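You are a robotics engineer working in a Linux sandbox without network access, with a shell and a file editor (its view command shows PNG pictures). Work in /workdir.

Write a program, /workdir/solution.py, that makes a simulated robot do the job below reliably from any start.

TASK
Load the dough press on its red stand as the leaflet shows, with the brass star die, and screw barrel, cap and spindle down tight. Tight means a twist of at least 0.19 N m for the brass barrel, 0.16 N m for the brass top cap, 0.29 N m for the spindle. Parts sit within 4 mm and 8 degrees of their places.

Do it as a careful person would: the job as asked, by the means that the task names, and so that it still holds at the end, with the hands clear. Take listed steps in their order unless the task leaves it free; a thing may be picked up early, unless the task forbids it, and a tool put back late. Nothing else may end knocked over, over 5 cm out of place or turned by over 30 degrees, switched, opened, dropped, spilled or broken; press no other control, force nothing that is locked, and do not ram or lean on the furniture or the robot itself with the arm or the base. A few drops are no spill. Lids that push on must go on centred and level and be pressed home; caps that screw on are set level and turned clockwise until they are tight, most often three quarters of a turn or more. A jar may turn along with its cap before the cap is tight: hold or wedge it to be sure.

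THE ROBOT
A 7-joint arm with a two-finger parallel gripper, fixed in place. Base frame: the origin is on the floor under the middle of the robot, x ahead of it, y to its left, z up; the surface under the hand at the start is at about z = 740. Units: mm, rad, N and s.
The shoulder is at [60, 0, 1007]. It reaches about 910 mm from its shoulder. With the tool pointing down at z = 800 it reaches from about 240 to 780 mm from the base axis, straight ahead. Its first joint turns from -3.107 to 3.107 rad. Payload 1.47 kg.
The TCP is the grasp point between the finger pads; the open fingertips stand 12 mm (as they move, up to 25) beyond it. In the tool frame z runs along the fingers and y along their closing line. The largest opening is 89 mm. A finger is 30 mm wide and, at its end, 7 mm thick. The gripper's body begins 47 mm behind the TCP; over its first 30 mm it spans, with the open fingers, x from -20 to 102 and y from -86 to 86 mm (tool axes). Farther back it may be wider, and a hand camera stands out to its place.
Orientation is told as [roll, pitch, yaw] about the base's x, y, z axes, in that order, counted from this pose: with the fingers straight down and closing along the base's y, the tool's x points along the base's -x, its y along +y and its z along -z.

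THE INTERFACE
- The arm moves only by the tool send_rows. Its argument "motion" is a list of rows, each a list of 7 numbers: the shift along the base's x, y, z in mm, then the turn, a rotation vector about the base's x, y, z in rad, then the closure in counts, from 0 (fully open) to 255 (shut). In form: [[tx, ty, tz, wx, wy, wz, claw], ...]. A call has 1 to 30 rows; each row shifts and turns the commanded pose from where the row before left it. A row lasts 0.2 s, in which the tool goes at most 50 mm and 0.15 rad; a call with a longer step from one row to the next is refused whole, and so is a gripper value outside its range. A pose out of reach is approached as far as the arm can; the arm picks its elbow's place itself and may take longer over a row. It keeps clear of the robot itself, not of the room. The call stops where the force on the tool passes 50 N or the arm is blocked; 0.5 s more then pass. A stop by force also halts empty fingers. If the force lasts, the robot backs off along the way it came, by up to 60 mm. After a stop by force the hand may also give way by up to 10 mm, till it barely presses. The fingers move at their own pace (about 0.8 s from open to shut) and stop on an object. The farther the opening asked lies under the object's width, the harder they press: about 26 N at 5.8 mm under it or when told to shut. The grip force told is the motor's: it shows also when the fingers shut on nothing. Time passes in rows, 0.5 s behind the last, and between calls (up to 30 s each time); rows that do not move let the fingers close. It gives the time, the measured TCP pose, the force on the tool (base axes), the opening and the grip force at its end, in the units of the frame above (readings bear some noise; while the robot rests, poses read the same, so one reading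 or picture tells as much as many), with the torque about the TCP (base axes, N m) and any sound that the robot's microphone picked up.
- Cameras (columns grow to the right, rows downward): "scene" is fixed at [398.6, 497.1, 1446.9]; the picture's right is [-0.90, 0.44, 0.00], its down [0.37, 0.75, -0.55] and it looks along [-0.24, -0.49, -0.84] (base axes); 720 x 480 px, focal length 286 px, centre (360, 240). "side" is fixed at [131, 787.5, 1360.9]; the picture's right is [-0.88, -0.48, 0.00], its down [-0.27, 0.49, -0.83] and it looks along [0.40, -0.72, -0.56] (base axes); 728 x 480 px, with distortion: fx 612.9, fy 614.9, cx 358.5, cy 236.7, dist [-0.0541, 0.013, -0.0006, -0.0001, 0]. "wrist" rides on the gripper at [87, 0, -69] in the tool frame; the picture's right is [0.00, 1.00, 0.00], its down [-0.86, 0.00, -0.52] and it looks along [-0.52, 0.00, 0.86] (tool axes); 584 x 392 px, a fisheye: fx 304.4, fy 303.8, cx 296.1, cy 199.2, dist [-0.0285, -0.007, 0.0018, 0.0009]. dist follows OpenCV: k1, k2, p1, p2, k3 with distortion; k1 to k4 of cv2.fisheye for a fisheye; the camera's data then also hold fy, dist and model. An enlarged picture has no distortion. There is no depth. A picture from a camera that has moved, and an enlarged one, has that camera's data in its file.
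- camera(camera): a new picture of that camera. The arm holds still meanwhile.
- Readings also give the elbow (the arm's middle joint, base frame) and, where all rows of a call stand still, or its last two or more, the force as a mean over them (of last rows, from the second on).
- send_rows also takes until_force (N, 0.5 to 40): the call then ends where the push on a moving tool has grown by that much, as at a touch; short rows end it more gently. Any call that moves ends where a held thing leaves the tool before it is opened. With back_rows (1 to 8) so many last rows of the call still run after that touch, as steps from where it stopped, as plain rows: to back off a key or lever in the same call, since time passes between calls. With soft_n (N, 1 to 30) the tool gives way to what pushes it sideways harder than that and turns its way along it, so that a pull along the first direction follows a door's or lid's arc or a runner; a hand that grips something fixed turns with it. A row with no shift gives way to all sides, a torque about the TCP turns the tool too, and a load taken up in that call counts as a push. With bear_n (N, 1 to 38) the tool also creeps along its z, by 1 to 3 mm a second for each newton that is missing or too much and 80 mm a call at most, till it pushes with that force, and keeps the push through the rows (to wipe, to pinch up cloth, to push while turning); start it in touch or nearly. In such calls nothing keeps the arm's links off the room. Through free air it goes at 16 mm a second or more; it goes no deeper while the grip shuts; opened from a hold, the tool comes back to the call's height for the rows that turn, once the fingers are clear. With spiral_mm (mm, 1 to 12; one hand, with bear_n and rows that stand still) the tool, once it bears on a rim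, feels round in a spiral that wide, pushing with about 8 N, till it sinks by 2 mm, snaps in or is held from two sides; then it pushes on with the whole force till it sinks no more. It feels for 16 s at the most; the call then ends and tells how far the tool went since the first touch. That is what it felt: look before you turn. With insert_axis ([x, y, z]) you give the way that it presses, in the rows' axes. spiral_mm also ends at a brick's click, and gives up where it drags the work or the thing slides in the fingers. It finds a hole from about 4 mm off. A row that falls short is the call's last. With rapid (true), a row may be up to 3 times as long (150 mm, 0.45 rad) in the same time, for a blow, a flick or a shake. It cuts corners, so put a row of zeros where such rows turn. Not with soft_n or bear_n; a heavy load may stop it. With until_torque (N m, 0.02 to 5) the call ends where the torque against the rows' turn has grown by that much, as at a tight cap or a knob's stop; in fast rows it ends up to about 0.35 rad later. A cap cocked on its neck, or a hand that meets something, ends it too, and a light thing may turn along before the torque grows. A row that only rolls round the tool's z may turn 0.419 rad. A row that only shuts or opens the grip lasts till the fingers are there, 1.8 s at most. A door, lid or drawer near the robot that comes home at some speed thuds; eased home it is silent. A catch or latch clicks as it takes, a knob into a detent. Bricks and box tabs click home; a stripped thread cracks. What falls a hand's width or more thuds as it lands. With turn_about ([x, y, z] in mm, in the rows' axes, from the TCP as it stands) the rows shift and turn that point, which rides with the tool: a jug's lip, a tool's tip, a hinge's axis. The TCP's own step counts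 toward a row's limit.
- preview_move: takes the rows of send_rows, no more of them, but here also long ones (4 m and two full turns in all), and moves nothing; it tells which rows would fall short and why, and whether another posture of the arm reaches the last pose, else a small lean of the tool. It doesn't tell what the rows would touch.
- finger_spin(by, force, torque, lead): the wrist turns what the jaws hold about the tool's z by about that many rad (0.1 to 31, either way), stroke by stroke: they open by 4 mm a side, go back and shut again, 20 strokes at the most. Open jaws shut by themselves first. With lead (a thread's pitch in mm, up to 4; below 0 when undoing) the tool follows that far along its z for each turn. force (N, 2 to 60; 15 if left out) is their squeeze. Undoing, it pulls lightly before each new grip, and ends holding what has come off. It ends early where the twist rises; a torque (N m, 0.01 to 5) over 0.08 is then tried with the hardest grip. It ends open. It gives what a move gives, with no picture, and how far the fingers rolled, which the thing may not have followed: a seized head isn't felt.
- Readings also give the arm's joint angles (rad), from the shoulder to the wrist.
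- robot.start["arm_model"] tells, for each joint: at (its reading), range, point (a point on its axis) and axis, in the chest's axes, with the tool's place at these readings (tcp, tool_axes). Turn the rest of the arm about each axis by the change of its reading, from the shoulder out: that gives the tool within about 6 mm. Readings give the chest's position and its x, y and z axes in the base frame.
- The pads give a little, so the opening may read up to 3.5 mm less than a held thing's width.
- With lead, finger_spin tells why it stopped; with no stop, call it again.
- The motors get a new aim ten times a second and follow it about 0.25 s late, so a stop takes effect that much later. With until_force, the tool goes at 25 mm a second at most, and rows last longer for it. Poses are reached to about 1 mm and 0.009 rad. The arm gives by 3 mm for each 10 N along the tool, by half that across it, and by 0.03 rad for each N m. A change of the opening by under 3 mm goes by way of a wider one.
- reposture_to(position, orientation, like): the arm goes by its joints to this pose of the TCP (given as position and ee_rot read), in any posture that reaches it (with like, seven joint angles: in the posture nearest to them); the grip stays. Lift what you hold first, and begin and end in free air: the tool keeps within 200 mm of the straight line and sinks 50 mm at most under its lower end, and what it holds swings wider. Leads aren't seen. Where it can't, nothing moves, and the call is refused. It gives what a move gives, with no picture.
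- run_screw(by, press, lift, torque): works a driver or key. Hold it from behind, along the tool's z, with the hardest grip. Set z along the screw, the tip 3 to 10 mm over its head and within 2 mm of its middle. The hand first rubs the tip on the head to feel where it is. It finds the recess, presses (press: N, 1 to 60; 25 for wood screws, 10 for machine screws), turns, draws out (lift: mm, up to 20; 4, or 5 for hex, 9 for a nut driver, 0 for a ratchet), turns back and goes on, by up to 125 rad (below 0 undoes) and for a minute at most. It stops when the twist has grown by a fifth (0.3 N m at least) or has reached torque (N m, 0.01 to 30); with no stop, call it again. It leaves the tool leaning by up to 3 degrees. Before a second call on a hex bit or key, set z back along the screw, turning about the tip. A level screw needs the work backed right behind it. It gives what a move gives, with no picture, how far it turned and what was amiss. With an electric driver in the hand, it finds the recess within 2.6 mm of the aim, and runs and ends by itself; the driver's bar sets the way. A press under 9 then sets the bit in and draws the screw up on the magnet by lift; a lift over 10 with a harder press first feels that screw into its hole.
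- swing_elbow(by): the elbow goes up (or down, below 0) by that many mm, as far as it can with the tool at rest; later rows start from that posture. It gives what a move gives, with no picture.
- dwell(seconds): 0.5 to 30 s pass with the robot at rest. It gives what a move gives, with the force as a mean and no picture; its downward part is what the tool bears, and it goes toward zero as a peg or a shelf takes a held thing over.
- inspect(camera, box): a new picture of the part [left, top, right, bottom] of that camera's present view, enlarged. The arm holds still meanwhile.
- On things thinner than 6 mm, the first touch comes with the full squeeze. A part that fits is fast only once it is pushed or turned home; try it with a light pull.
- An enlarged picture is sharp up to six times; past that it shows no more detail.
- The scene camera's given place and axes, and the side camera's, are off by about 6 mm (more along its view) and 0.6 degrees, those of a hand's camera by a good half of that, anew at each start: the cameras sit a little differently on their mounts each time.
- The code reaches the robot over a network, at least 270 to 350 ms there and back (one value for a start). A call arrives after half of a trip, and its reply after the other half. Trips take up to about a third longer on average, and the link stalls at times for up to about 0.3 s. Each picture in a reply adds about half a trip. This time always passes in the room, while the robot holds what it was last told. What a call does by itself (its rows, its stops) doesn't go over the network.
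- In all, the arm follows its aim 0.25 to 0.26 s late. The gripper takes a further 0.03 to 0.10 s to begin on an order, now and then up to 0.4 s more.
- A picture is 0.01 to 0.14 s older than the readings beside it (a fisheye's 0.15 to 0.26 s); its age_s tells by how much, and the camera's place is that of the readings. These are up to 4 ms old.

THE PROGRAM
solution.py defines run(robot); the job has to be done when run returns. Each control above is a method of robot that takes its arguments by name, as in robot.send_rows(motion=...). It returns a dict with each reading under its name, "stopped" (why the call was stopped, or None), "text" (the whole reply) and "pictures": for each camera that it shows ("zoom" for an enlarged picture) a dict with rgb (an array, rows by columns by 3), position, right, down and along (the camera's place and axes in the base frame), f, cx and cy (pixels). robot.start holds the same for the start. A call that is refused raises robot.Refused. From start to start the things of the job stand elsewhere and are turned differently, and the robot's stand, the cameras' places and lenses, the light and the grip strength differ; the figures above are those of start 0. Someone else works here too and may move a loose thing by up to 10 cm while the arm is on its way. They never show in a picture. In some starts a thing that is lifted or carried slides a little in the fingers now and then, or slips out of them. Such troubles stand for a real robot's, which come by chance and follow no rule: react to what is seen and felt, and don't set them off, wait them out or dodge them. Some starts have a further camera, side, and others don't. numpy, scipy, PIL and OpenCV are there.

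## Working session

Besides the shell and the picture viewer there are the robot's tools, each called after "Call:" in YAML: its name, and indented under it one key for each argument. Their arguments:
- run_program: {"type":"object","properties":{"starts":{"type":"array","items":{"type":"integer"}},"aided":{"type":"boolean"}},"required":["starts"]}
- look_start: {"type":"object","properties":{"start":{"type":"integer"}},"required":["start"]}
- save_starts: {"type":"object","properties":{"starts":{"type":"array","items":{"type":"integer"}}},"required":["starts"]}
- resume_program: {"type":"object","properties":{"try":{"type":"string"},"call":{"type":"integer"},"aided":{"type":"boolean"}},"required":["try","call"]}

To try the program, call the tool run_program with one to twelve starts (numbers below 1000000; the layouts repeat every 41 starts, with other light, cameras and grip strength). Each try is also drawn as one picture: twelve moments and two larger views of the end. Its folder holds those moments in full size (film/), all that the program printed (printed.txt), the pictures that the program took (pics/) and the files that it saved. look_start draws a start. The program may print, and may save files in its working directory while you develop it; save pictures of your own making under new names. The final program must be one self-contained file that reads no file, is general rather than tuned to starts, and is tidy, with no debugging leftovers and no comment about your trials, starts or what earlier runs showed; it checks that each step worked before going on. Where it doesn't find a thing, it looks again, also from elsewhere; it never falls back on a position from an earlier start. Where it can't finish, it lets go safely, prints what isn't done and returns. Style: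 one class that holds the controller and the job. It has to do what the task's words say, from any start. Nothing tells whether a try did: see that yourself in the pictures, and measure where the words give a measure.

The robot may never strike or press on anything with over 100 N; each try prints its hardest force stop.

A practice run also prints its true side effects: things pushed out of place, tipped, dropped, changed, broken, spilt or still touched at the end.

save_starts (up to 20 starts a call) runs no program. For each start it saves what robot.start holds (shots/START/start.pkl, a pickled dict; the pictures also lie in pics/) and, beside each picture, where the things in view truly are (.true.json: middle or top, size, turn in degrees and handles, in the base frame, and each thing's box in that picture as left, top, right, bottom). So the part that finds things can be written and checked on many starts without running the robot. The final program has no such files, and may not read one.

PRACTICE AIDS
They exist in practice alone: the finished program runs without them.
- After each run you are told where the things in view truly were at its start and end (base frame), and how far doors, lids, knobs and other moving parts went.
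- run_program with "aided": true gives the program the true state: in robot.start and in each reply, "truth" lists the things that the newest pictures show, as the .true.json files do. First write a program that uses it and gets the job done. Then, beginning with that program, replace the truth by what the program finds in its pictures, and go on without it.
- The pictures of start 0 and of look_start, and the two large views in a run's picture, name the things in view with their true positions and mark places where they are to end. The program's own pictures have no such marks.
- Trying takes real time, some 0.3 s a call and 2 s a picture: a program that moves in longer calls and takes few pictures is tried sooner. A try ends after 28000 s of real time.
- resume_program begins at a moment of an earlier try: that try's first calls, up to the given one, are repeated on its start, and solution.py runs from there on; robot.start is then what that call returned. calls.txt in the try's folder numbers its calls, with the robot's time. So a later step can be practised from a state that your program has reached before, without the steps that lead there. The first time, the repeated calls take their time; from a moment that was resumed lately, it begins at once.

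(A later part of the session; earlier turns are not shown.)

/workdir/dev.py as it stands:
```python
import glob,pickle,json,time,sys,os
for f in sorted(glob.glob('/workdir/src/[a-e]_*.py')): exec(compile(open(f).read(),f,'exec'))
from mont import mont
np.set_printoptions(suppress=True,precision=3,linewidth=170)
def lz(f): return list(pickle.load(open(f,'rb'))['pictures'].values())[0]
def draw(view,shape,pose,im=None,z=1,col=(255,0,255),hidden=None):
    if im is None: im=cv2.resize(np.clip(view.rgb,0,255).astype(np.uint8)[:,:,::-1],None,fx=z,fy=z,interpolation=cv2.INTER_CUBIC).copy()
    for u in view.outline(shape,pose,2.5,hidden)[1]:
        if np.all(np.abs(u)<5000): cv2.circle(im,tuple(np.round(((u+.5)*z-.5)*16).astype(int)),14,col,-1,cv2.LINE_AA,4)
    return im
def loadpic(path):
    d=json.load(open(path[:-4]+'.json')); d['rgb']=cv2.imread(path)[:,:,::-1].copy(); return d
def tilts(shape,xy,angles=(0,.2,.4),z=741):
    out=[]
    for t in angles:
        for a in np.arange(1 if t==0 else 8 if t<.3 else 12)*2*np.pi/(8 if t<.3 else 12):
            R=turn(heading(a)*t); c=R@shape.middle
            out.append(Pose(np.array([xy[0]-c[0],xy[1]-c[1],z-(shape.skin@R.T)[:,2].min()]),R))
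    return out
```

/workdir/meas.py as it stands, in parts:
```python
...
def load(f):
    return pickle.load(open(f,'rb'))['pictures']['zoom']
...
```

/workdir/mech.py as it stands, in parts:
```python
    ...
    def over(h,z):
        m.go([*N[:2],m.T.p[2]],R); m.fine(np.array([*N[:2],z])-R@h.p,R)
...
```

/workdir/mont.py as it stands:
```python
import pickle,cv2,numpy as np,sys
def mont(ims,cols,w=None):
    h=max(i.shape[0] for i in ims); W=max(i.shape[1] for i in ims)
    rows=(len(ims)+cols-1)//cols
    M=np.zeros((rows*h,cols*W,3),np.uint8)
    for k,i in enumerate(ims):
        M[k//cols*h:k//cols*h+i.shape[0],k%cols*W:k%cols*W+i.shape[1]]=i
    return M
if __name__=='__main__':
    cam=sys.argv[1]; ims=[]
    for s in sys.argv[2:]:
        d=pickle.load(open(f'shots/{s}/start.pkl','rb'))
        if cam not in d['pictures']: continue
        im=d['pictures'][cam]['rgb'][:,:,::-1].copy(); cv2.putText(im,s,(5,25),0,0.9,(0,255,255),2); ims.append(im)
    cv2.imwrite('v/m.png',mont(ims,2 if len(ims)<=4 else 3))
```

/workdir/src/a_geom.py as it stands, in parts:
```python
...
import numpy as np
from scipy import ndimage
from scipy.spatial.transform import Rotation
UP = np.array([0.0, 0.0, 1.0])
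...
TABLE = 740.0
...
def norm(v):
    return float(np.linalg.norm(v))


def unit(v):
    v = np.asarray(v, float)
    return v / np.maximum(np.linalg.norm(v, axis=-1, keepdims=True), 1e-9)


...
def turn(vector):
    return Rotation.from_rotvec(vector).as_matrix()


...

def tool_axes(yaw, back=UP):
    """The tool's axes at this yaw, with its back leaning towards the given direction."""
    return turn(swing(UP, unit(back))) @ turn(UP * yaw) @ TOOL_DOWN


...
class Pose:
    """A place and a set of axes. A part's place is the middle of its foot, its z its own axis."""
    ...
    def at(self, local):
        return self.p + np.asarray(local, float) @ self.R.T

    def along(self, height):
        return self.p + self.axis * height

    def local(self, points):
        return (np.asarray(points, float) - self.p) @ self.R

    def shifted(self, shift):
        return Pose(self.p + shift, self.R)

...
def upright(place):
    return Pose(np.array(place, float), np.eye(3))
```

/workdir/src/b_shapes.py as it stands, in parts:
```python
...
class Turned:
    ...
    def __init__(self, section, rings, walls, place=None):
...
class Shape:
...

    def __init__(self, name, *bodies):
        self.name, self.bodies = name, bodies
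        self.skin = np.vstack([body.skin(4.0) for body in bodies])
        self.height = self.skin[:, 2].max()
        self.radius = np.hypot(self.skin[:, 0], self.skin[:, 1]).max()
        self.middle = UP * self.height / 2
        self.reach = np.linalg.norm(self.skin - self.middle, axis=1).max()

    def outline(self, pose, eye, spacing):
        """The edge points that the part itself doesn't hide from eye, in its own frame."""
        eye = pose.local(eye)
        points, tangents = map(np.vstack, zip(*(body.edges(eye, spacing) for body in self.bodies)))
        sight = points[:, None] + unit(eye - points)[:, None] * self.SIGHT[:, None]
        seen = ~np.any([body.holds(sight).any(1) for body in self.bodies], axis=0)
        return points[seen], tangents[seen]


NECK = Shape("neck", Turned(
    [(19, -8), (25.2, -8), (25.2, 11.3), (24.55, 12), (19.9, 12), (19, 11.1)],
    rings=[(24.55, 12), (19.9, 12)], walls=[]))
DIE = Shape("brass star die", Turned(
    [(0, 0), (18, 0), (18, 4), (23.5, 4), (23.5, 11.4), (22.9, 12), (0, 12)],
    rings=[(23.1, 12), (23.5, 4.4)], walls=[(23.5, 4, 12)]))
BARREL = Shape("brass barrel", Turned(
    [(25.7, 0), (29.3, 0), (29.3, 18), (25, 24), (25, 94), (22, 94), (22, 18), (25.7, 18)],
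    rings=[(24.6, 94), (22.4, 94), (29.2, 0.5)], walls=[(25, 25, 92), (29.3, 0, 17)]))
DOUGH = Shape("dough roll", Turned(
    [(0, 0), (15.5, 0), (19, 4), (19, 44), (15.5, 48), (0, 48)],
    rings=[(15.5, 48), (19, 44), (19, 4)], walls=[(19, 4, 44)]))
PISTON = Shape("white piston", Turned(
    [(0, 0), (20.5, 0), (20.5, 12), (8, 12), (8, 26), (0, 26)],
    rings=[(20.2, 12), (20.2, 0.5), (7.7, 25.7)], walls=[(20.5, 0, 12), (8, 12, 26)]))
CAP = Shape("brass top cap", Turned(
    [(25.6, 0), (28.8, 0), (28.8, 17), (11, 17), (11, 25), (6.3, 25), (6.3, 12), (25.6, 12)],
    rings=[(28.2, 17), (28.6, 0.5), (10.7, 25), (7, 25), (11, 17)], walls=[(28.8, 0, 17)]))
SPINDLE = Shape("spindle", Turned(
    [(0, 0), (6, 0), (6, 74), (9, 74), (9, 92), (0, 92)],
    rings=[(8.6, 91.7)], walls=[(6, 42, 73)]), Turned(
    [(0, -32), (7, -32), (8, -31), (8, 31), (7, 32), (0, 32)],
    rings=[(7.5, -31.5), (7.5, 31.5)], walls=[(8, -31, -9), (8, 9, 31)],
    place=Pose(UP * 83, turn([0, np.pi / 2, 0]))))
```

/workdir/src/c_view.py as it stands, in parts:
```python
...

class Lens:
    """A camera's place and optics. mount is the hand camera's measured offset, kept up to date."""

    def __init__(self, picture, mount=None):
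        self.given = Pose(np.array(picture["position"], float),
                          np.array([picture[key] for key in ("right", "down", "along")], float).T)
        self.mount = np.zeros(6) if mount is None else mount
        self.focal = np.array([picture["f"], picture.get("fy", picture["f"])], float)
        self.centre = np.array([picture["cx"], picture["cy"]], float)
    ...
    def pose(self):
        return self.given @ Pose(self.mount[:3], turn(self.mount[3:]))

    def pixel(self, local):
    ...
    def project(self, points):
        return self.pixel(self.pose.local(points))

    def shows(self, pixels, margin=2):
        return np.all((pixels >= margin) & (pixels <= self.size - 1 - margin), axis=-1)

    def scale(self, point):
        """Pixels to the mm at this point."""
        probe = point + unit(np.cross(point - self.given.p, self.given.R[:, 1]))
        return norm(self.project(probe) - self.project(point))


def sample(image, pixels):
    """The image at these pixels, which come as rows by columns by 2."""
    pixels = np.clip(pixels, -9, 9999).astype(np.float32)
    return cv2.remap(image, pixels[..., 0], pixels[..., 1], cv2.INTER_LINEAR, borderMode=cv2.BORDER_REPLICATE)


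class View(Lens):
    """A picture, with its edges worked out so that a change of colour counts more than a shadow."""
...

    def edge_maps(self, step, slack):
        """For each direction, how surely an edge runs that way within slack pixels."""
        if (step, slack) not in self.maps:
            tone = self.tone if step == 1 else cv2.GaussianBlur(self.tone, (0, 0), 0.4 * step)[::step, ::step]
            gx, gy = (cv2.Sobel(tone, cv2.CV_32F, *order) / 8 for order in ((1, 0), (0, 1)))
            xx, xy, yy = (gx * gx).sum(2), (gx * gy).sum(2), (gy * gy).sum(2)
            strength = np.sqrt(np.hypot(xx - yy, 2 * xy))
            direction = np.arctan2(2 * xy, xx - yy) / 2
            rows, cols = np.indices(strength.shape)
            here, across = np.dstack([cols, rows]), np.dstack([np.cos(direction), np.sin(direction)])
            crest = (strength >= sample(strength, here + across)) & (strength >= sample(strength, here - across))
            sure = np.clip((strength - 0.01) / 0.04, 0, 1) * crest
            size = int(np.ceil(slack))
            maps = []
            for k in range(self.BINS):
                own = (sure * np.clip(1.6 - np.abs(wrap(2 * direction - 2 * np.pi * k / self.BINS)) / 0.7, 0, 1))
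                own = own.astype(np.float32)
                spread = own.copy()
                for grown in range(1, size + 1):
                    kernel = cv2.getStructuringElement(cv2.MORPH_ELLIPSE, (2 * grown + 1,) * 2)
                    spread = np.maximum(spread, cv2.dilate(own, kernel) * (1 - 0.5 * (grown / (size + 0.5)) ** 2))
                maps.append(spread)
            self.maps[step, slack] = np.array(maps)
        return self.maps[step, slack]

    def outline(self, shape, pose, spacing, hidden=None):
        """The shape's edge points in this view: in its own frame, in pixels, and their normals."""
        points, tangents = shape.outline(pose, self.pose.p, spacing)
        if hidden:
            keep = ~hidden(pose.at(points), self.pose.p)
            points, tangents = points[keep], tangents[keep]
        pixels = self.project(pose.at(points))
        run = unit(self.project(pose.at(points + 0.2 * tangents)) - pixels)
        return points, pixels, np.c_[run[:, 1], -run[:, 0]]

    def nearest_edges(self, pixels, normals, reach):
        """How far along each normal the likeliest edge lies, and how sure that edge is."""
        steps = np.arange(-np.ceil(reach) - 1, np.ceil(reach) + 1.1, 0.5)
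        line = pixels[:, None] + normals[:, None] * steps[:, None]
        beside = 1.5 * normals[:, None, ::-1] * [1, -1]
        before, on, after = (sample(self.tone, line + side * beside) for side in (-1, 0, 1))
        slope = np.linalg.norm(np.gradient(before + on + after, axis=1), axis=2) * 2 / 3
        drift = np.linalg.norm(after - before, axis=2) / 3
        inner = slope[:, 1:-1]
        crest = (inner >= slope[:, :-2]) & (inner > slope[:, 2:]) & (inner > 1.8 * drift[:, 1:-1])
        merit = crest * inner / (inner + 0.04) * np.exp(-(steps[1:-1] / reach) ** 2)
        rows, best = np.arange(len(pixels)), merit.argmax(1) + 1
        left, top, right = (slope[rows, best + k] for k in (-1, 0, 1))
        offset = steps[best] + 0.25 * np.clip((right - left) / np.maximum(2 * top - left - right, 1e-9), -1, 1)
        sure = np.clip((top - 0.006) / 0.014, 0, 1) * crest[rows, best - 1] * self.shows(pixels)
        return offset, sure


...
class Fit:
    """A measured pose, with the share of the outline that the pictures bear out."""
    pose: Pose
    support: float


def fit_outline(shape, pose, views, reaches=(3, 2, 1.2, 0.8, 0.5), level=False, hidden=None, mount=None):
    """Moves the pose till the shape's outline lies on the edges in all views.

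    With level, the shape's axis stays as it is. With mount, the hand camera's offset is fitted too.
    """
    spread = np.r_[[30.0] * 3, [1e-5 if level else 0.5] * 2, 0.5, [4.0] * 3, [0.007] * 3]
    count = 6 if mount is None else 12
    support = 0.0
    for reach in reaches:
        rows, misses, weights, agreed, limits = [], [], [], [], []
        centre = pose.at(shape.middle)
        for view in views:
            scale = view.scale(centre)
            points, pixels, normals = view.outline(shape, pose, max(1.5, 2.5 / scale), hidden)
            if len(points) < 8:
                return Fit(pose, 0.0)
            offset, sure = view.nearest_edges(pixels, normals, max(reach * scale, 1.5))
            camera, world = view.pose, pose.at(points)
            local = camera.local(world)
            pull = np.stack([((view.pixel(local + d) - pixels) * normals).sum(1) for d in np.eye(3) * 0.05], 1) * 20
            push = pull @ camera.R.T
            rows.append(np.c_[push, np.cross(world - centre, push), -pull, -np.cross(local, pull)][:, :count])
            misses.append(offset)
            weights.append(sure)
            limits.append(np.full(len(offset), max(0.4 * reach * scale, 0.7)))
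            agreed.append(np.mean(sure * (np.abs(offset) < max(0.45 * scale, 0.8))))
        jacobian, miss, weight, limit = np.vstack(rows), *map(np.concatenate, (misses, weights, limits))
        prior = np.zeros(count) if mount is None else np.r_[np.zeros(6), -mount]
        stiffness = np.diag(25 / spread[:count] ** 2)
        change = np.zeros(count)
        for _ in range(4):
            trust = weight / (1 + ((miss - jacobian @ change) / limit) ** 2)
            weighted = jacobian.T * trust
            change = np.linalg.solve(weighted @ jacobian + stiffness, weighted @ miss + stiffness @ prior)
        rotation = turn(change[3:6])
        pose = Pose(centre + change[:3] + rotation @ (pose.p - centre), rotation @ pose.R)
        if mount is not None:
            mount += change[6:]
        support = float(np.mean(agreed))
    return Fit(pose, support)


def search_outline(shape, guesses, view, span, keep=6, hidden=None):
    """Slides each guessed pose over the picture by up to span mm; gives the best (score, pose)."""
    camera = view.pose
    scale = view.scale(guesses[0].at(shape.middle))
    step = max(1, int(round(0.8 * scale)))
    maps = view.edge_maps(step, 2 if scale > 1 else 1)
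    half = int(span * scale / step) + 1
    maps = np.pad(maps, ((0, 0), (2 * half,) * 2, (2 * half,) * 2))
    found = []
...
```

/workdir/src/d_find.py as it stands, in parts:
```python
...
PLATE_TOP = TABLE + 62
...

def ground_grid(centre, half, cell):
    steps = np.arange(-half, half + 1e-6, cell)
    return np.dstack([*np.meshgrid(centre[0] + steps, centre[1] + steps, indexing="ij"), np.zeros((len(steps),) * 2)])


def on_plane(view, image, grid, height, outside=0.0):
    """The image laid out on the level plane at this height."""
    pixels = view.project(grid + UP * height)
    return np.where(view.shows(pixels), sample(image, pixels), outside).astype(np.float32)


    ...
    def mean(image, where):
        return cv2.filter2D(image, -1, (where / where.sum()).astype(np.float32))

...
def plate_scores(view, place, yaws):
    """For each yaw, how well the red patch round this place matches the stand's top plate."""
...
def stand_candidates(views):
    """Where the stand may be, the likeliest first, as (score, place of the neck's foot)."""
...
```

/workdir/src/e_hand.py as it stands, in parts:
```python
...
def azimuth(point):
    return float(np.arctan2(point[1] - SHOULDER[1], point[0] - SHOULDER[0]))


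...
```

View /workdir/runs/014_start22/film.png

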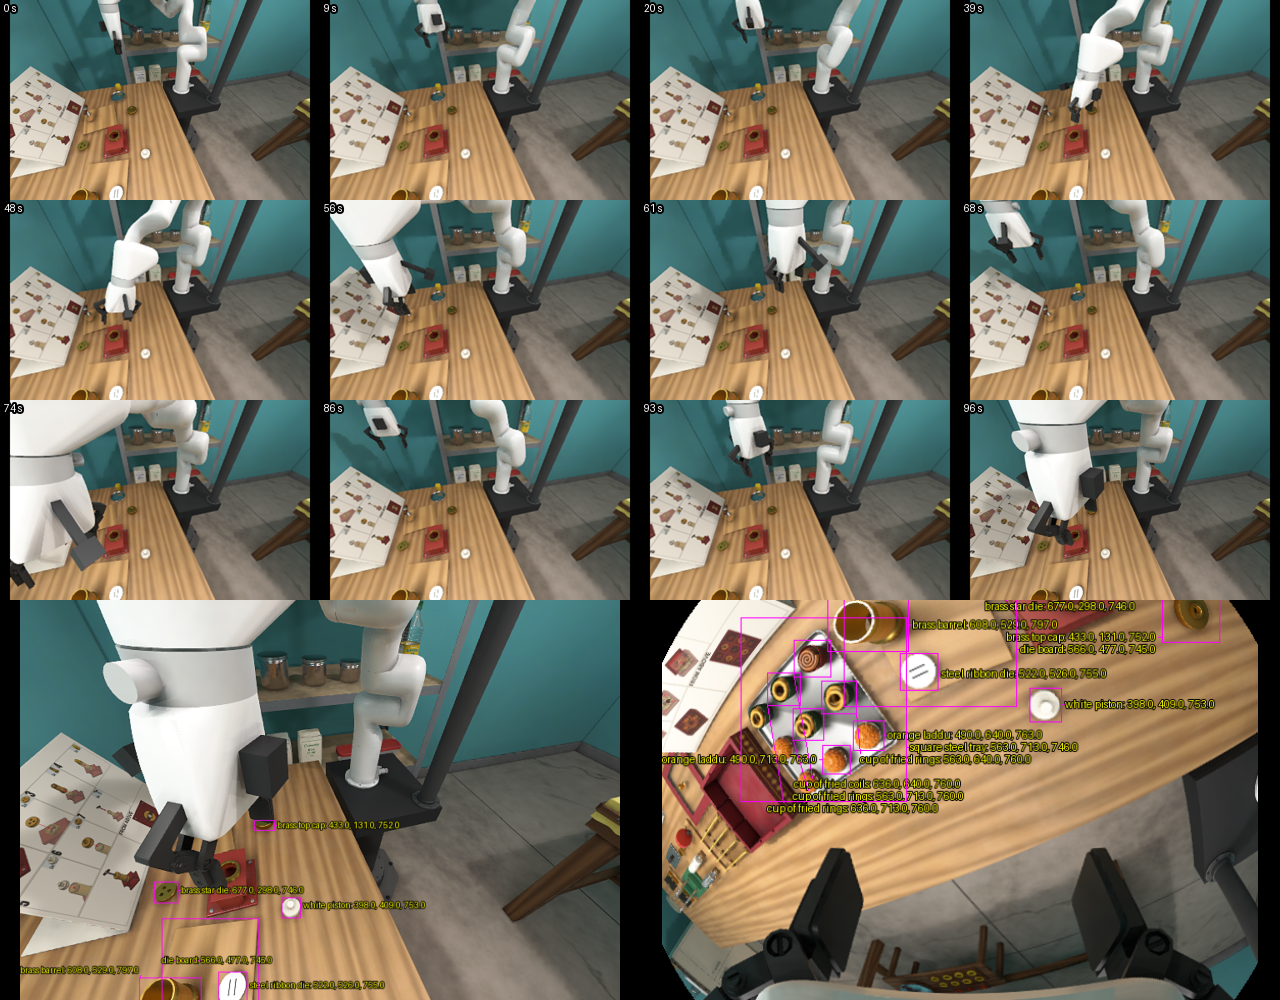

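```bash
cd /workdir; cat >> dev.py <<'E'
def rundir(s): return glob.glob(f'/workdir/runs/01[2-5]_start{s}')[0]
def runpics(s): return [loadpic(f) for f in sorted(glob.glob(rundir(s)+'/pics/*_zoom.png'))]
def info(s): return json.load(open(rundir(s)+'/info.json'))
E
cat >> src/d_find.py <<'E'


def locate_neck(place, views, mount):
    """Fits the neck's place and the hand camera's offset together, from each view's own sighting."""
    sightings = []
    for view in views:
        guess = search_outline(NECK, [upright(place)], view, 14)[0][1]
        fit = fit_outline(NECK, guess, [view], reaches=(1.5, 1, 0.6), level=True)
        top = fit.pose.along(NECK.height)
        sightings.append((view.project(top), view.scale(top)))

    def misses(values):
        mount[:] = values[3:]
        top = values[:3] + UP * NECK.height
        seen = [(view.project(top) - pixel) / scale / 0.2 for view, (pixel, scale) in zip(views, sightings)]
        return np.r_[np.ravel(seen), (values[2] - PLATE_TOP) / 3, mount / MOUNT_SPREAD]

    values = least_squares(misses, np.r_[place, mount], x_scale=np.r_[1, 1, 1, MOUNT_SPREAD], loss="soft_l1").x
    mount[:] = values[3:]
    return fit_outline(NECK, upright(values[:3]), views, reaches=(1, 0.6, 0.5, 0.5), level=True, mount=mount)
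E
sed -i 's/^from scipy import ndimage/from scipy import ndimage\nfrom scipy.optimize import least_squares/' src/a_geom.py
sed -i 's/^class Lens:/MOUNT_SPREAD = np.array([4.0, 4.0, 4.0, 0.007, 0.007, 0.007])\n\n\nclass Lens:/; s/0.5, \[4.0\] \* 3, \[0.007\] \* 3\]/0.5, MOUNT_SPREAD]/' src/c_view.py
cat > t.py <<'E'
from dev import *
C={}
for s in range(31):
    P=runpics(s); mount=np.zeros(6); V=[View(p,mount) for p in P[:7]]; t=time.time()
    c=stand_candidates(V[:2]); place=c[0][1]
    f0=locate_neck(place,V[:2],mount)
    f=locate_neck(f0.pose.p,V,mount)
    yaws=np.arange(90)*np.pi/90
    yaw=yaws[np.argmax(sum(plate_scores(v,f.pose.p,yaws) for v in V[:2]))]
    if np.cos(yaw-azimuth(place))<0: yaw-=np.pi
    print(s,round(c[0][0],2),f0.pose.p.round(1),round(f0.support,2),f.pose.p.round(1),round(f.support,2),mount[:3].round(1),(mount[3:]*1000).round(1),round(np.degrees(yaw)),round(time.time()-t,1))
    C[s]=(mount.copy(),f.pose.p,yaw)
pickle.dump(C,open('v/cal.pkl','wb'))
E
python -u t.py
```

```text
0 1.47 [569.9 269.4 796.7] 0.79 [569.6 269.6 802.8] 0.87 [-1.7  1.9 -5.5] [ 3.4 -1.2  0.7] -2 3.2
1 1.3 [520.   20.3 798.8] 0.65 [519.8  20.3 802.4] 0.88 [-0.7  1.1 -2.4] [-7.8  1.2 -2.9] -2 2.4
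2 1.39 [ 628.9 -177.3  805.2] 0.81 [ 629.1 -177.4  803.1] 0.92 [-0.7 -0.1  2.7] [ 3.8  2.2 -5.9] -48 2.3
3 1.38 [620.4 120.5 800.6] 0.72 [620.1 120.5 801.6] 0.89 [-0.3 -1.5 -1.6] [ 1.  -2.  -0.2] -2 2.2
4 1.47 [520.2 119.9 806.4] 0.59 [519.8 119.7 802.5] 0.86 [ 1.6 -0.1  3.4] [-0.4 -1.4  0.2] 2 2.0
5 1.49 [519.7 220.  802. ] 0.78 [519.6 220.  802.5] 0.9 [-1.6 -0.4  0.5] [-0.9 -0.7 -4.9] -2 1.8
6 1.48 [519.9 219.8 801. ] 0.66 [520.  219.5 803.4] 0.85 [-2.1  1.5 -1.3] [ -5.4   0.3 -10.4] -2 2.0
7 1.49 [519.7 320.1 800.3] 0.61 [519.6 320.  802.9] 0.87 [-0.8  0.9 -3.8] [-0.7 -1.1 -8.4] -2 1.8
8 1.42 [519.6 320.6 797.9] 0.73 [519.5 320.3 802.1] 0.91 [ 2.1  1.6 -4.2] [3.5 2.8 2.3] -2 1.8
9 1.5 [519.9 319.3 798.1] 0.64 [519.7 319.4 802.9] 0.85 [-4.6  1.8 -4.9] [ 0.9 -1.4 -5.5] -2 1.8
10 1.41 [520.7 220.7 806.7] 0.8 [520.5 220.4 801.8] 0.89 [-1.4 -3.9  4.5] [ 1.1  5.6 -3.1] -4 1.9
11 1.39 [570.2 269.8 801.3] 0.71 [569.9 269.7 802.3] 0.85 [ 0.8  0.3 -1.2] [ 1.2 -3.4 -4. ] -2 2.1
12 1.46 [570.1 270.6 803.1] 0.63 [570.  270.6 801.6] 0.88 [-0.3 -0.7  0.4] [1.4 0.9 2.8] -4 2.1
13 1.49 [520.2 320.4 803.7] 0.81 [520.3 320.3 802.1] 0.86 [0.8 0.  3.3] [-3.6 -4.6 -2. ] -2 2.0
14 1.41 [570.4 269.9 800.6] 0.73 [570.  270.  803.2] 0.88 [-2.7  0.5 -1.1] [-4.6 -6.4 -9.8] -2 2.0
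15 1.5 [520.3 270.4 798.1] 0.62 [520.2 270.  803. ] 0.86 [ 1.6 -0.4 -5.3] [-5.9 -2.8 -4. ] -2 2.3
16 1.5 [570.  320.2 799.2] 0.74 [570.  320.2 802.2] 0.9 [-1.5 -0.8 -1.6] [-7.2  2.1 -2.2] -2 2.3
17 1.41 [519.8 320.1 798.4] 0.81 [519.8 320.2 802.2] 0.92 [-1.6 -0.1 -1.8] [-5.6 -3.1 -4.7] -4 2.2
18 1.34 [570.1  70.1 807.7] 0.73 [569.7  70.1 802.5] 0.86 [-0.9  1.3  7.3] [ 0.9  2.1 -3.1] -2 2.1
19 1.03 [ 381.3 -495.   801.4] 0.7 [ 381.6 -495.2  802. ] 0.9 [-2.3 -0.6  1.6] [-6.4  0.2 -7.2] -46 1.9
20 1.5 [519.9 219.7 800.5] 0.71 [519.7 219.9 802.6] 0.9 [-1.7  0.1 -1.4] [-1.4  3.3 -7.2] -2 1.8
21 1.46 [520.2 320.3 801.2] 0.82 [520.3 320.2 802. ] 0.83 [0.8 0.7 1.2] [-2.3 -3.2 -3.6] -2 1.9
22 1.45 [520.3 319.4 796.4] 0.77 [520.1 319.5 802.7] 0.83 [-1.9  2.8 -3.8] [-3.3  2.  -8.8] -2 2.0
23 1.42 [519.2 320.5 808.1] 0.78 [519.1 320.4 803. ] 0.9 [-1.1  0.   6.6] [-1.1 -0.7 -7.2] -2 1.9
24 0.93 [565.3 310.4 803.8] 0.72 [565.2 310.6 802.5] 0.91 [0.  0.4 1. ] [6.5 4.1 2.5] 48 2.0
25 1.51 [520.2 319.7 803.4] 0.73 [519.9 319.8 802.3] 0.91 [0.4 0.  1.8] [-0.2  8.3 -6.1] -2 1.9
26 0.81 [495.1 452.1 809.6] 0.66 [495.5 452.4 801.7] 0.89 [-1.7 -1.8 10.2] [-3.9 -6.2 -7.7] 40 2.0
27 1.44 [569.4  69.9 799.6] 0.63 [569.5  70.  802.2] 0.86 [ 1.8  0.5 -5.2] [ 5.8  2.8 -1.2] -2 2.2
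28 1.42 [519.4 320.1 797.9] 0.75 [519.2 320.2 802.4] 0.9 [-1.6 -2.5 -5.5] [-0.8 -1.1  3.8] -2 2.1
29 1.48 [569.7 320.8 801.8] 0.66 [569.5 320.6 802.8] 0.87 [ 0.  -3.  -3.5] [ 2.3 -6.2 -9.2] -2 2.4
30 1.12 [423.8 522.6 803.7] 0.69 [423.8 522.6 803. ] 0.91 [-4.4 -1.6  2.2] [-8.5 -0.8 -2.7] 42 2.4
```

```bash
cd /workdir; cat >> dev.py <<'E'
def survey(s,blur=.8):
    mount,p,yaw=pickle.load(open('/workdir/v/cal.pkl','rb'))[s]
    return [View(q,mount,blur) for q in runpics(s)[7:]],Pose(p,turn(UP*yaw)),info(s)['truth']
PARTS=[DIE,BARREL,DOUGH,PISTON,CAP,SPINDLE]
E
cat > t.py <<'E'
from dev import *
ims=[]
for s in map(int,sys.argv[1:]):
    V,stand,T=survey(s)
    g=ground_grid([0,-40],440,2)[::-1,::-1]; g=g[60:-60]; G=stand.at(g); G[...,2]=0
    L=[np.log(v.rgb+20) for v in V]
    ch=[np.dstack([l[...,0]-l[...,1],l[...,1]-l[...,2]]) for l in L]
    wood=np.median(np.vstack([c[::8,::8].reshape(-1,2) for c in ch]),0); print(s,wood)
    rgb=np.array([np.dstack([on_plane(v,np.ascontiguousarray(v.rgb[...,k]),G,755,np.nan) for k in (2,1,0)]) for v in V])
    gold=np.array([on_plane(v,(c[...,1]-wood[1])-1.3*(c[...,0]-wood[0]),G,755,np.nan) for v,c in zip(V,ch)])
    n=np.isfinite(gold).sum(0)
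    a=np.nan_to_num(np.nanmedian(rgb,0)).astype(np.uint8)
    b=np.nan_to_num(np.nanmean(gold,0)); b=cv2.cvtColor(np.clip(100+b*200,0,255).astype(np.uint8),8)
    c=cv2.applyColorMap((n*40).clip(0,255).astype(np.uint8),2)
    for t in PARTS:
        q=stand.local(T[t.name]['centre']); u=(int((400-q[1])/2),int((440-q[0])/2)-60)
        cv2.circle(c,u,12,(255,255,255),2)
    ims+=[a,b,c]
cv2.imwrite('v/m1.png',mont(ims,3))
E
python -W ignore t.py 0 2 9 13 26
```

```text
0 [0.215 0.266]
2 [0.194 0.219]
9 [0.243 0.306]
13 [0.228 0.32 ]
26 [0.197 0.306]
```

View /workdir/v/m1.png

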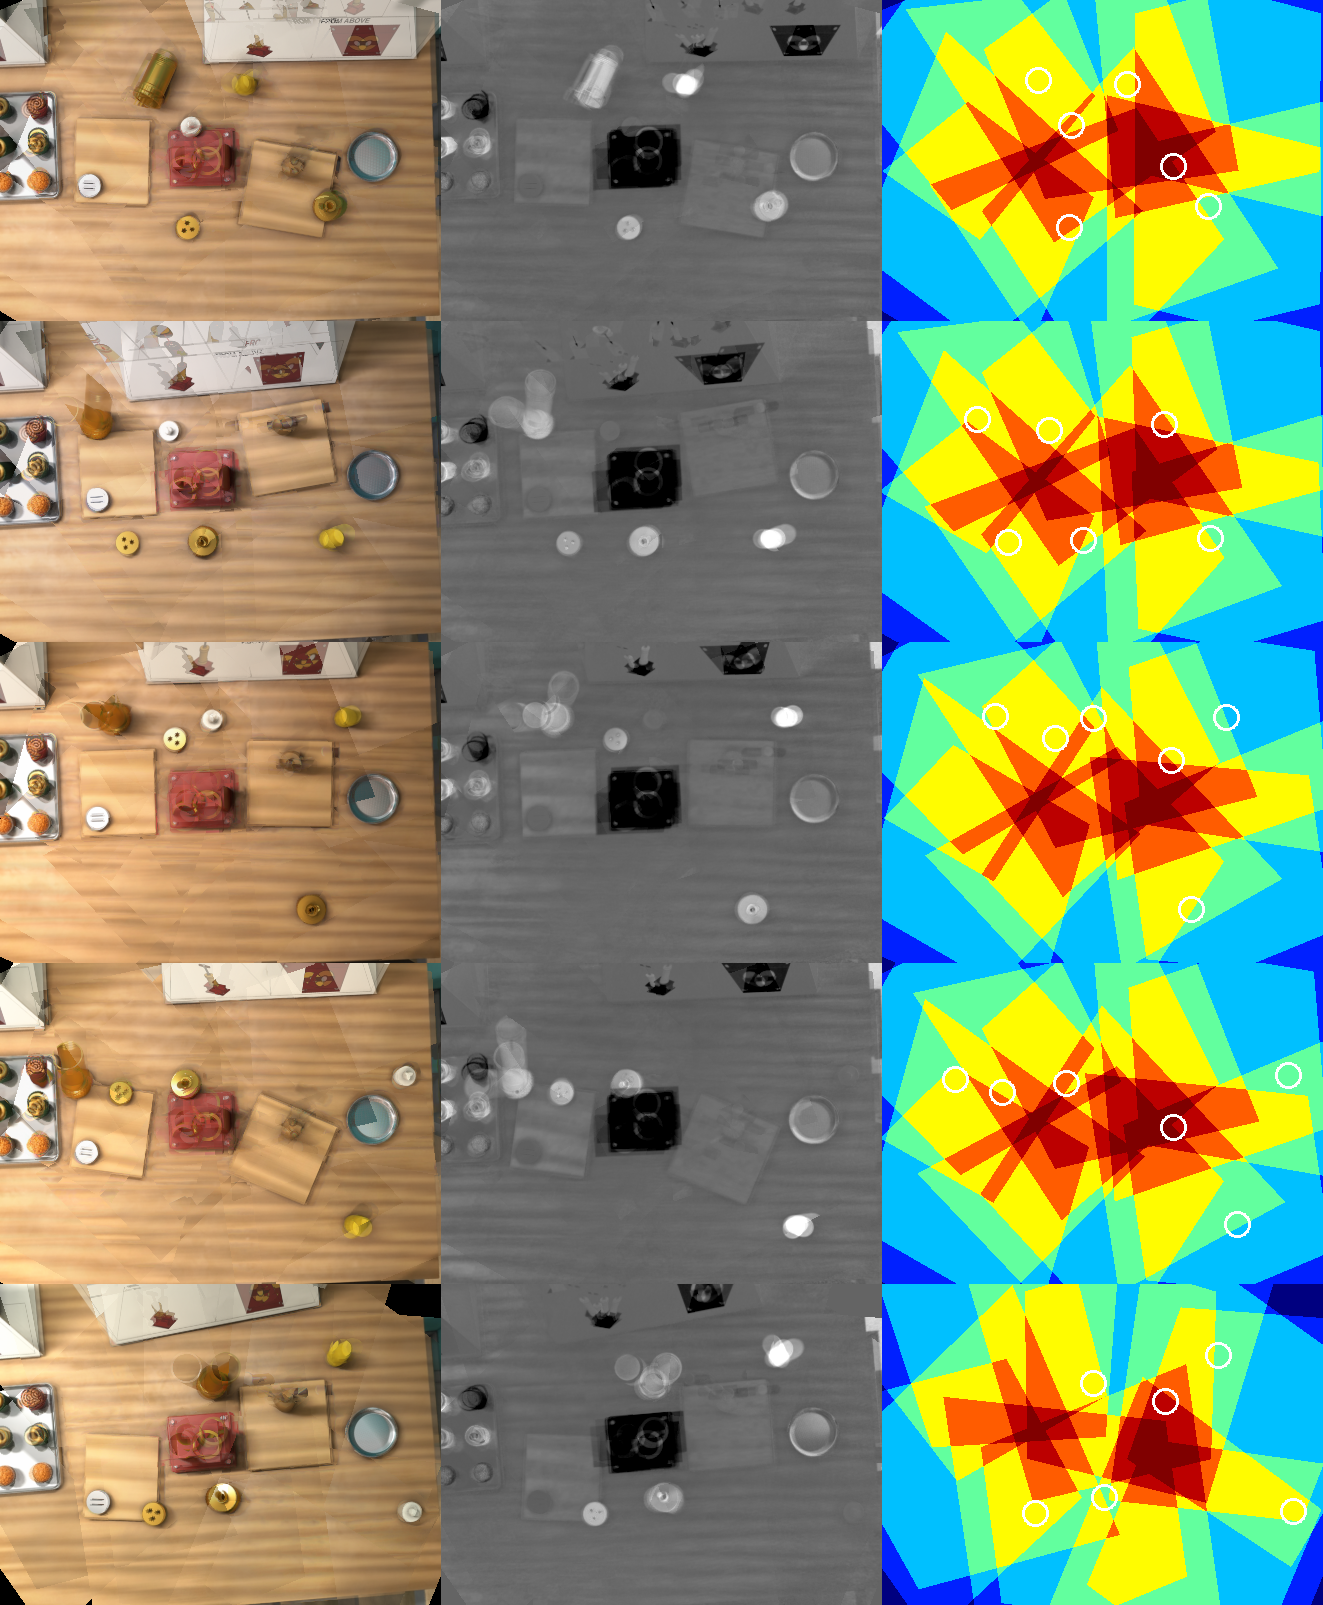

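```bash
cd /workdir; python - <<'E'
s=open('src/c_view.py').read()
i=s.index('def search_outline')
s=s[:i]+'''def search_outline(shape, guesses, views, span, rises=(0,), keep=3, hidden=None):
    """Slides each guessed pose sideways by up to span and up by rises; gives the best matching poses."""
    shifts = np.vstack([ground_grid([0, 0], span, 1) + UP * rise for rise in rises])
    centre = np.mean([guess.at(shape.middle) for guess in guesses], axis=0)
    scores = np.zeros((len(guesses), *shifts.shape[:2]), np.float32)
    for view in views:
        scale = view.scale(centre)
        step = max(1, int(round(0.8 * scale)))
        slides = (view.project(centre + shifts) - view.project(centre)) / step
        half = int(np.abs(slides).max()) + 1
        maps = np.pad(view.edge_maps(step), ((0, 0), (2 * half,) * 2, (2 * half,) * 2))
        for score, guess in zip(scores, guesses):
            _, pixels, normals = view.outline(shape, guess, 3.5, hidden)
            bins = np.round(np.arctan2(normals[:, 1], normals[:, 0]) * view.BINS / np.pi).astype(int) % view.BINS
            corners = np.round(np.clip(pixels, -1e4, 1e4) / step).astype(int) + half
            votes = np.zeros((2 * half + 1,) * 2, np.float32)
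            for (col, row), k in zip(corners, bins):
                patch = maps[k, max(row, 0):row + 2 * half + 1, max(col, 0):col + 2 * half + 1]
                if patch.shape == votes.shape:
                    votes += patch
            score += (sample(votes, slides + half) - 0.2 * len(bins)) / np.sqrt(len(bins) + 1)
    scores = scores.reshape(len(guesses), -1)
    return [guesses[k].shifted(shifts.reshape(-1, 3)[scores[k].argmax()]) for k in np.argsort(-scores.max(1))[:keep]]


'''
s=s.replace('''    def edge_maps(self, step, slack):
        """For each direction, how surely an edge runs that way within slack pixels."""
        if (step, slack) not in self.maps:''','''    def edge_maps(self, step, slack=2):
        """For each direction, how surely an edge runs that way nearby, in every step-th pixel."""
        if step not in self.maps:''').replace('self.maps[step, slack]','self.maps[step]').replace('            size = int(np.ceil(slack))\n','').replace('range(1, size + 1)','range(1, slack + 1)').replace('(size + 0.5)','(slack + 0.5)')
s=s.replace('''    """A measured pose, with the share of the outline that the pictures bear out."""
    pose: Pose
    support: float
''','''    """A measured pose, with the share of its outline that the pictures bear out, and that outline's length."""
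    pose: Pose
    support: float = 0.0
    length: float = 0.0

    @property
    def merit(self):
        return (self.support - 0.25) * np.sqrt(self.length)
''')
s=s.replace("    support = 0.0\n    for reach","    for reach").replace("rows, misses, weights, agreed, limits = [], [], [], [], []","rows, misses, weights, limits, agreed, lengths = [], [], [], [], [], []")
s=s.replace("points, pixels, normals = view.outline(shape, pose, max(1.5, 2.5 / scale), hidden)","points, pixels, normals = view.outline(shape, pose, 1.5, hidden)").replace("return Fit(pose, 0.0)","return Fit(pose)")
s=s.replace("agreed.append(np.mean(sure * (np.abs(offset) < max(0.45 * scale, 0.8))))","agreed.append(np.mean(sure * (np.abs(offset) < max(0.5 * scale, 1.4))))\n            lengths.append(1.5 * len(points))")
s=s.replace("        support = float(np.mean(agreed))\n    return Fit(pose, support)","    return Fit(pose, float(np.mean(sorted(agreed)[len(views) // 3:])), float(np.mean(lengths)))")
s=s.replace("max(reach * scale, 1.5))","max(reach * scale, 2.0))")
open('src/c_view.py','w').write(s)
s=open('src/d_find.py').read()
s=s.replace("search_outline(NECK, [upright(place)], view, 14)[0][1]","search_outline(NECK, [upright(place)], [view], 14)[0]")
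i=s.index('def ground_grid'); j=s.index('def on_plane')
g=s[i:j]; s=s[:i]+s[j:]
open('src/d_find.py','w').write(s)
a=open('src/a_geom.py').read().replace('def tool_axes',g+'def tool_axes'); open('src/a_geom.py','w').write(a)
s=open('src/b_shapes.py').read()
s=s.replace('''    def __init__(self, name, *bodies):
        self.name, self.bodies = name, bodies
''','''    def __init__(self, name, *bodies, colour="gold", rests=()):
        self.name, self.bodies, self.colour, self.rests = name, bodies, colour, rests
''')
s=s.replace('''    def outline(self, pose, eye''','''    def resting(self, place, floor, axes):
        """The pose with these axes that has its middle over place and its lowest point on floor."""
        foot = place - axes @ self.middle
        return Pose(np.r_[foot[:2], floor - (self.skin @ axes[2]).min()], axes)

    def resting_poses(self, place, floor):
        """The ways it may lie at this place: upright, askew on an edge, or fallen over."""
        poses = []
        for tilt in self.rests:
            count = int(np.ceil(2 * np.pi * np.sin(tilt) * self.reach / 7 + 1e-6)) if len(self.bodies) == 1 else 32
            for angle in np.arange(count) * 2 * np.pi / count:
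                poses.append(self.resting(place, floor, turn(UP * angle) @ turn([tilt, 0, 0])))
        return poses

    def outline(self, pose, eye''')
s=s.replace("rings=[(23.1, 12), (23.5, 4.4)], walls=[(23.5, 4, 12)]))","rings=[(23.1, 12), (23.5, 4.4), (18, 0)], walls=[(23.5, 4, 12)]),\n    rests=(0, 0.22, 0.45, 1.57, np.pi))")
s=s.replace("rings=[(24.6, 94), (22.4, 94), (29.2, 0.5)], walls=[(25, 25, 92), (29.3, 0, 17)]))","rings=[(24.6, 94), (22.4, 94), (29.2, 0.5)], walls=[(25, 25, 92), (29.3, 0, 17)]),\n    rests=(0, 0.12, 0.25, 1.63, np.pi))")
s=s.replace("walls=[(19, 4, 44)]))","walls=[(19, 4, 44)]),\n    colour=\"yellow\", rests=(0, 0.25, 1.57))")
s=s.replace("walls=[(20.5, 0, 12), (8, 12, 26)]))","walls=[(20.5, 0, 12), (8, 12, 26)]),\n    colour=\"white\", rests=(0, 0.22, 0.45, 1.57, 2.3, np.pi))")
s=s.replace("walls=[(28.8, 0, 17)]))","walls=[(28.8, 0, 17)]),\n    rests=(0, 0.17, 0.34, 1.57, 2.72, np.pi))")
s=s.replace("place=Pose(UP * 83, turn([0, np.pi / 2, 0]))))","place=Pose(UP * 83, turn([0, np.pi / 2, 0]))),\n    colour=\"dark\", rests=(0, 1.53))")
open('src/b_shapes.py','w').write(s)
E
cat >> src/d_find.py <<'E'


def views_of(shape, centre, views):
    """The views that show a part at this place whole."""
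    return [view for view in views if view.shows(view.project(centre), 0.8 * shape.reach * view.scale(centre))]


def identify(shape, place, views, floor=TABLE):
    """The pose near place that best explains the views, among all ways the part may lie there."""
    guesses = search_outline(shape, shape.resting_poses(place, floor), views, 16, rises=range(-1, 13, 2), keep=4)
    return max((fit_outline(shape, guess, views) for guess in guesses), key=lambda fit: fit.merit)
E
cat > t.py <<'E'
from dev import *
rng=np.random.default_rng(0); R={}
for s in range(int(sys.argv[1]),31,2):
    V,stand,T=survey(s); t=time.time(); out=[]
    for sh in PARTS:
        c=np.array(T[sh.name]['centre']); W=views_of(sh,c,V)
        f=identify(sh,c+rng.normal(0,4,3),W); e=f.pose.at(sh.middle)-c; R[s,sh.name]=f.pose.p,f.pose.R
        bad=norm(e)>2.5 or abs(np.degrees(f.pose.tilt)-T[sh.name]['tilt'])>4
        out.append(f"{'!' if bad else ''}{len(W)} {f.support:.2f} {norm(e[:2]):.1f},{e[2]:+.1f} {np.degrees(f.pose.tilt):.0f}/{T[sh.name]['tilt']}")
    print(s,' | '.join(out),round(time.time()-t))
pickle.dump(R,open(f'v/fits{sys.argv[1]}.pkl','wb'))
E
cat > par.sh <<'E'
#!/bin/bash
export OMP_NUM_THREADS=1 OPENBLAS_NUM_THREADS=1 OPENCV_FOR_THREADS_NUM=1
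f=$1; shift
python -W ignore -u $f 0 "$@" > v/o0.txt 2>&1 & python -W ignore -u $f 1 "$@" > v/o1.txt 2>&1; wait
cat v/o0.txt v/o1.txt | sort -n -s -k1,1
E
chmod +x par.sh; ./par.sh t.py
```

```text
0 4 0.98 0.6,+0.6 1/0 | 4 0.94 0.5,+0.3 94/94 | 4 0.79 0.6,+1.3 0/0 | 3 0.90 1.4,+0.5 23/21 | 3 0.96 0.6,+1.2 1/0 | 2 0.92 1.6,+1.0 2/0 7
1 4 0.98 0.4,-0.4 1/0 | 2 0.68 0.3,-1.0 0/0 | 2 0.73 0.8,+0.8 0/0 | 4 0.82 0.4,+0.0 0/0 | !2 0.78 1.2,-2.2 16/15 | 4 0.79 0.6,-0.3 2/0 7
2 4 0.96 0.8,+2.2 2/0 | 2 0.82 1.2,+0.5 13/13 | !3 0.80 0.9,+2.9 1/0 | 4 0.79 0.8,+1.7 1/0 | !3 0.96 0.7,+2.5 1/0 | !4 0.65 2.5,+0.6 3/0 6
3 5 0.95 0.3,-0.5 0/0 | 3 0.77 0.6,-1.0 0/0 | 2 0.77 0.6,+1.5 0/0 | 2 0.88 0.9,-0.6 2/0 | 2 0.92 0.3,-0.3 1/0 | 3 0.86 1.7,-0.6 4/0 5
4 4 0.82 1.0,+0.1 1/0 | !1 0.65 12.8,-13.5 5/0 | !3 0.81 0.7,+2.5 1/0 | 2 0.81 0.3,+1.7 22/22 | 5 0.77 0.4,+2.0 2/0 | 4 0.71 2.0,+0.9 2/0 6
5 4 0.97 0.5,+0.7 2/0 | 4 0.82 0.3,-1.0 0/0 | 4 0.88 0.3,+1.4 0/0 | 4 0.90 1.0,+0.8 2/0 | 2 0.96 0.9,+0.6 14/14 | !4 0.79 2.4,+0.9 3/0 7
6 !5 0.83 0.4,+2.5 1/0 | 3 0.75 0.1,+1.7 0/0 | !2 0.74 0.3,+3.7 0/0 | !4 0.80 0.2,+2.6 1/0 | 4 0.83 0.3,+1.2 0/1 | !4 0.70 2.3,+2.1 3/0 7
7 5 0.59 0.9,+0.2 22/24 | 2 0.67 1.4,-0.2 14/14 | 2 0.66 1.1,+0.4 1/0 | 4 0.61 0.1,+2.2 2/0 | 2 0.85 1.0,+0.8 2/0 | 4 0.62 2.4,+0.4 1/0 6
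8 4 0.97 0.6,+0.2 2/0 | 2 0.75 1.0,+0.1 0/0 | 2 0.76 0.5,+1.7 0/0 | 2 0.88 1.2,+0.6 28/25 | 3 0.94 0.3,+0.5 7/7 | 4 0.79 1.0,-0.4 1/0 6
9 4 0.98 1.8,+0.9 2/0 | 2 0.71 1.9,+0.8 0/0 | !2 0.77 1.0,+2.5 0/0 | 3 0.76 1.2,-0.3 1/0 | 3 0.95 1.9,+1.5 2/0 | 4 0.71 1.3,+1.1 2/0 6
10 4 0.93 0.5,+0.8 20/20 | 2 0.75 1.5,+0.2 1/0 | 2 0.75 1.0,+1.5 0/0 | 6 0.89 1.4,+0.7 1/0 | 3 0.95 0.3,+1.0 0/0 | !4 0.77 3.1,+0.5 4/0 6
11 4 0.93 0.9,-0.4 1/0 | !3 0.65 5.9,-1.5 9/0 | 2 0.64 0.4,+0.4 1/0 | 4 0.69 0.4,+1.1 2/0 | 3 0.83 1.1,-0.7 1/0 | 4 0.71 0.7,+1.0 2/0 6
12 4 0.87 1.0,-0.4 20/19 | 4 0.70 0.5,-2.0 0/0 | 2 0.71 1.2,-0.3 1/0 | 3 0.87 1.1,-0.4 2/0 | 3 0.85 0.6,-0.1 8/9 | 4 0.62 1.2,-0.0 3/0 7
13 4 0.94 0.5,+0.0 1/0 | 2 0.80 1.2,-0.7 12/11 | 2 0.80 0.2,+0.0 0/0 | 3 0.94 0.8,-0.7 1/0 | 4 0.81 0.3,-0.2 9/10 | 2 0.77 2.2,-0.9 1/0 5
14 5 0.77 1.2,+1.1 29/30 | 4 0.74 1.3,-1.5 1/0 | 2 0.86 1.1,+0.5 1/0 | 4 0.80 1.2,+0.1 1/0 | 2 0.83 1.5,-0.3 2/0 | !4 0.73 3.7,+1.4 4/0 7
15 3 0.95 0.7,+2.3 2/0 | 4 0.66 0.4,+1.3 1/0 | 2 0.74 1.1,+1.8 1/0 | !3 0.87 0.5,+2.8 1/0 | !3 0.87 0.9,+2.6 2/0 | 4 0.70 1.7,+1.1 2/0 6
16 3 0.98 0.8,+0.4 2/0 | 4 0.73 0.7,+1.7 0/0 | 2 0.91 0.4,+1.2 1/0 | 5 0.86 0.5,+1.0 1/0 | 3 0.94 0.5,+1.1 1/0 | 4 0.77 1.1,-0.3 2/0 7
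17 4 0.97 0.5,+0.2 1/0 | !3 0.77 4.8,-1.4 7/0 | 2 0.78 0.7,+2.1 1/0 | 4 0.95 0.9,+0.4 1/0 | 5 0.92 0.5,+0.1 8/9 | 4 0.83 1.1,+0.3 2/0 7
18 4 0.88 0.7,+0.2 3/0 | 2 0.69 0.6,-1.5 13/13 | 2 0.77 0.4,+1.8 0/0 | 3 0.91 1.0,+1.5 1/0 | 4 0.86 0.1,+0.5 2/0 | 4 0.64 1.2,+0.8 2/0 6
19 6 0.95 0.5,-0.0 28/27 | 2 0.83 0.3,-1.6 1/0 | 3 0.82 0.2,+1.2 0/0 | 5 0.88 0.8,+0.1 2/0 | 3 0.94 0.2,-0.2 9/10 | 4 0.85 0.9,-0.7 0/0 7
20 3 0.99 0.5,+0.7 1/0 | 2 0.71 0.5,-0.4 0/0 | 3 0.85 1.0,+0.4 0/0 | 4 0.77 0.4,+0.5 1/0 | 3 0.90 0.3,+0.5 1/0 | 4 0.68 2.0,+0.9 3/0 5
21 4 0.97 0.7,+1.4 1/0 | 3 0.73 0.7,+0.8 0/0 | 2 0.79 1.1,+1.9 0/0 | 4 0.86 0.4,+0.6 1/0 | 2 0.96 0.6,+0.8 1/0 | 4 0.72 0.9,+0.7 1/0 6
22 4 0.94 1.4,+2.0 1/0 | 2 0.71 1.7,+0.1 0/0 | !4 0.71 1.5,+2.8 1/0 | 4 0.72 0.7,+0.6 3/0 | 5 0.86 0.7,+1.6 2/0 | !4 0.69 2.8,+1.0 3/0 7
23 4 0.97 0.4,+1.0 1/0 | 2 0.85 1.6,-0.8 1/0 | 2 0.79 0.8,+1.4 0/0 | 3 0.88 1.8,+0.8 27/25 | 3 0.91 1.1,+1.8 1/0 | 4 0.81 1.9,+0.7 0/0 6
24 3 1.00 0.7,+0.8 1/0 | 2 0.80 1.4,-1.3 1/0 | 4 0.83 0.5,+0.9 0/0 | 5 0.88 1.0,+0.6 1/0 | 3 0.95 0.7,+1.7 1/0 | 4 0.75 0.8,+0.2 1/0 6
25 4 0.96 1.2,+0.2 1/0 | 2 0.74 0.9,-1.8 1/0 | 4 0.72 0.5,+0.7 0/0 | 3 0.83 0.1,+0.7 2/0 | 2 0.95 1.1,-0.1 19/18 | 4 0.74 1.0,-0.1 1/0 6
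26 4 0.96 0.3,-0.4 2/0 | 2 0.70 1.5,-0.6 0/0 | 3 0.82 1.3,+0.2 1/0 | 3 0.86 0.8,-0.7 0/0 | 2 0.90 0.4,-0.4 1/0 | 2 0.83 1.7,-0.2 3/0 5
27 3 0.93 1.3,-0.5 28/29 | 2 0.68 0.1,-0.5 1/0 | 2 0.69 0.3,+1.6 0/0 | 4 0.77 0.6,+0.2 1/0 | 2 0.86 0.8,+0.9 2/0 | 4 0.53 0.3,+0.9 1/0 5
28 3 0.95 0.7,+0.3 1/0 | 2 0.77 0.4,-0.1 13/13 | 4 0.83 0.8,+1.3 0/0 | 4 0.92 1.3,+0.5 2/0 | 2 0.93 0.3,+1.0 1/0 | 4 0.81 0.4,-0.1 1/0 6
29 5 0.82 0.7,+1.6 1/0 | 2 0.77 0.5,-0.4 1/0 | 2 0.82 0.7,+0.3 1/0 | 4 0.87 0.6,+1.5 0/0 | 2 0.87 0.8,+1.0 2/0 | 3 0.79 1.7,+1.3 2/0 6
30 4 0.93 0.1,+1.2 1/0 | 2 0.68 1.6,-0.6 14/15 | 2 0.83 0.7,+0.9 1/0 | 3 0.87 0.9,+1.7 1/0 | !3 0.93 1.0,+2.8 2/0 | 4 0.69 1.2,+1.3 0/0 6
```

```bash
cd /workdir; python - <<'E'
s=open('src/c_view.py').read()
old=s[s.index("        if hidden:\n            keep"):s.index("    def nearest_edges")]
new='''        keep = self.shows(self.project(pose.at(points)))
        if hidden:
            keep &= ~hidden(pose.at(points), self.pose.p)
        points, tangents = points[keep], tangents[keep]
        pixels = self.project(pose.at(points))
        run = unit(self.project(pose.at(points + 0.2 * tangents)) - pixels)
        return points, pixels, np.c_[run[:, 1], -run[:, 0]]

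'''
s=s.replace(old,new).replace(" * crest[rows, best - 1] * self.shows(pixels)"," * crest[rows, best - 1]")
open('src/c_view.py','w').write(s)
s=open('src/d_find.py').read()
s=s.replace("0.8 * shape.reach * view.scale(centre)","0.3 * shape.reach * view.scale(centre)").replace("show a part at this place whole","show most of a part at this place")
open('src/d_find.py','w').write(s)
E
cat >> dev.py <<'E'
def crop(view,shape,pose,size=300,mark=True,extra=1.25):
    c=pose.at(shape.middle); h=shape.reach*extra*view.scale(c); u=view.project(c); z=size/(2*h)
    M=np.array([[z,0,size/2-z*u[0]],[0,z,size/2-z*u[1]]]); im=cv2.warpAffine(np.clip(view.rgb,0,255).astype(np.uint8)[:,:,::-1],M,(size,size),flags=cv2.INTER_CUBIC)
    if mark:
        for p in view.outline(shape,pose,4)[1]: cv2.circle(im,tuple(np.round((M@np.r_[p,1])*16).astype(int)),14,(255,0,255),-1,cv2.LINE_AA,4)
    return im
E
cat > t2.py <<'E'
from dev import *
ims=[]
for s,sh in ((4,BARREL),(11,BARREL),(17,BARREL),(14,SPINDLE),(10,SPINDLE)):
    V,stand,T=survey(s); c=np.array(T[sh.name]['centre']); W=views_of(sh,c,V); f=identify(sh,c+[3,3,0],W)
    print(s,len(W),f.support,f.pose.at(sh.middle)-c,f.pose.tilt)
    r=[crop(v,sh,f.pose,380) for v in W[:5]]; ims+=r+[r[0]*0]*(5-len(r))
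cv2.imwrite('v/m1.png',mont(ims,5))
E
python t2.py
```

```text
4 5 0.6212688684463501 [ 0.359 -0.396  2.55 ] 0.010861312013876337
11 4 0.7202613949775696 [-0.091 -0.778 -1.036] 0.010274011993363715
17 4 0.8114767670631409 [ 0.111 -0.609  0.274] 0.010887352738264643
14 4 0.7335075736045837 [ 1.748 -1.86   0.67 ] 0.034706428775169995
10 5 0.7960045337677002 [ 2.135 -1.087  0.528] 0.05911836995884451
```

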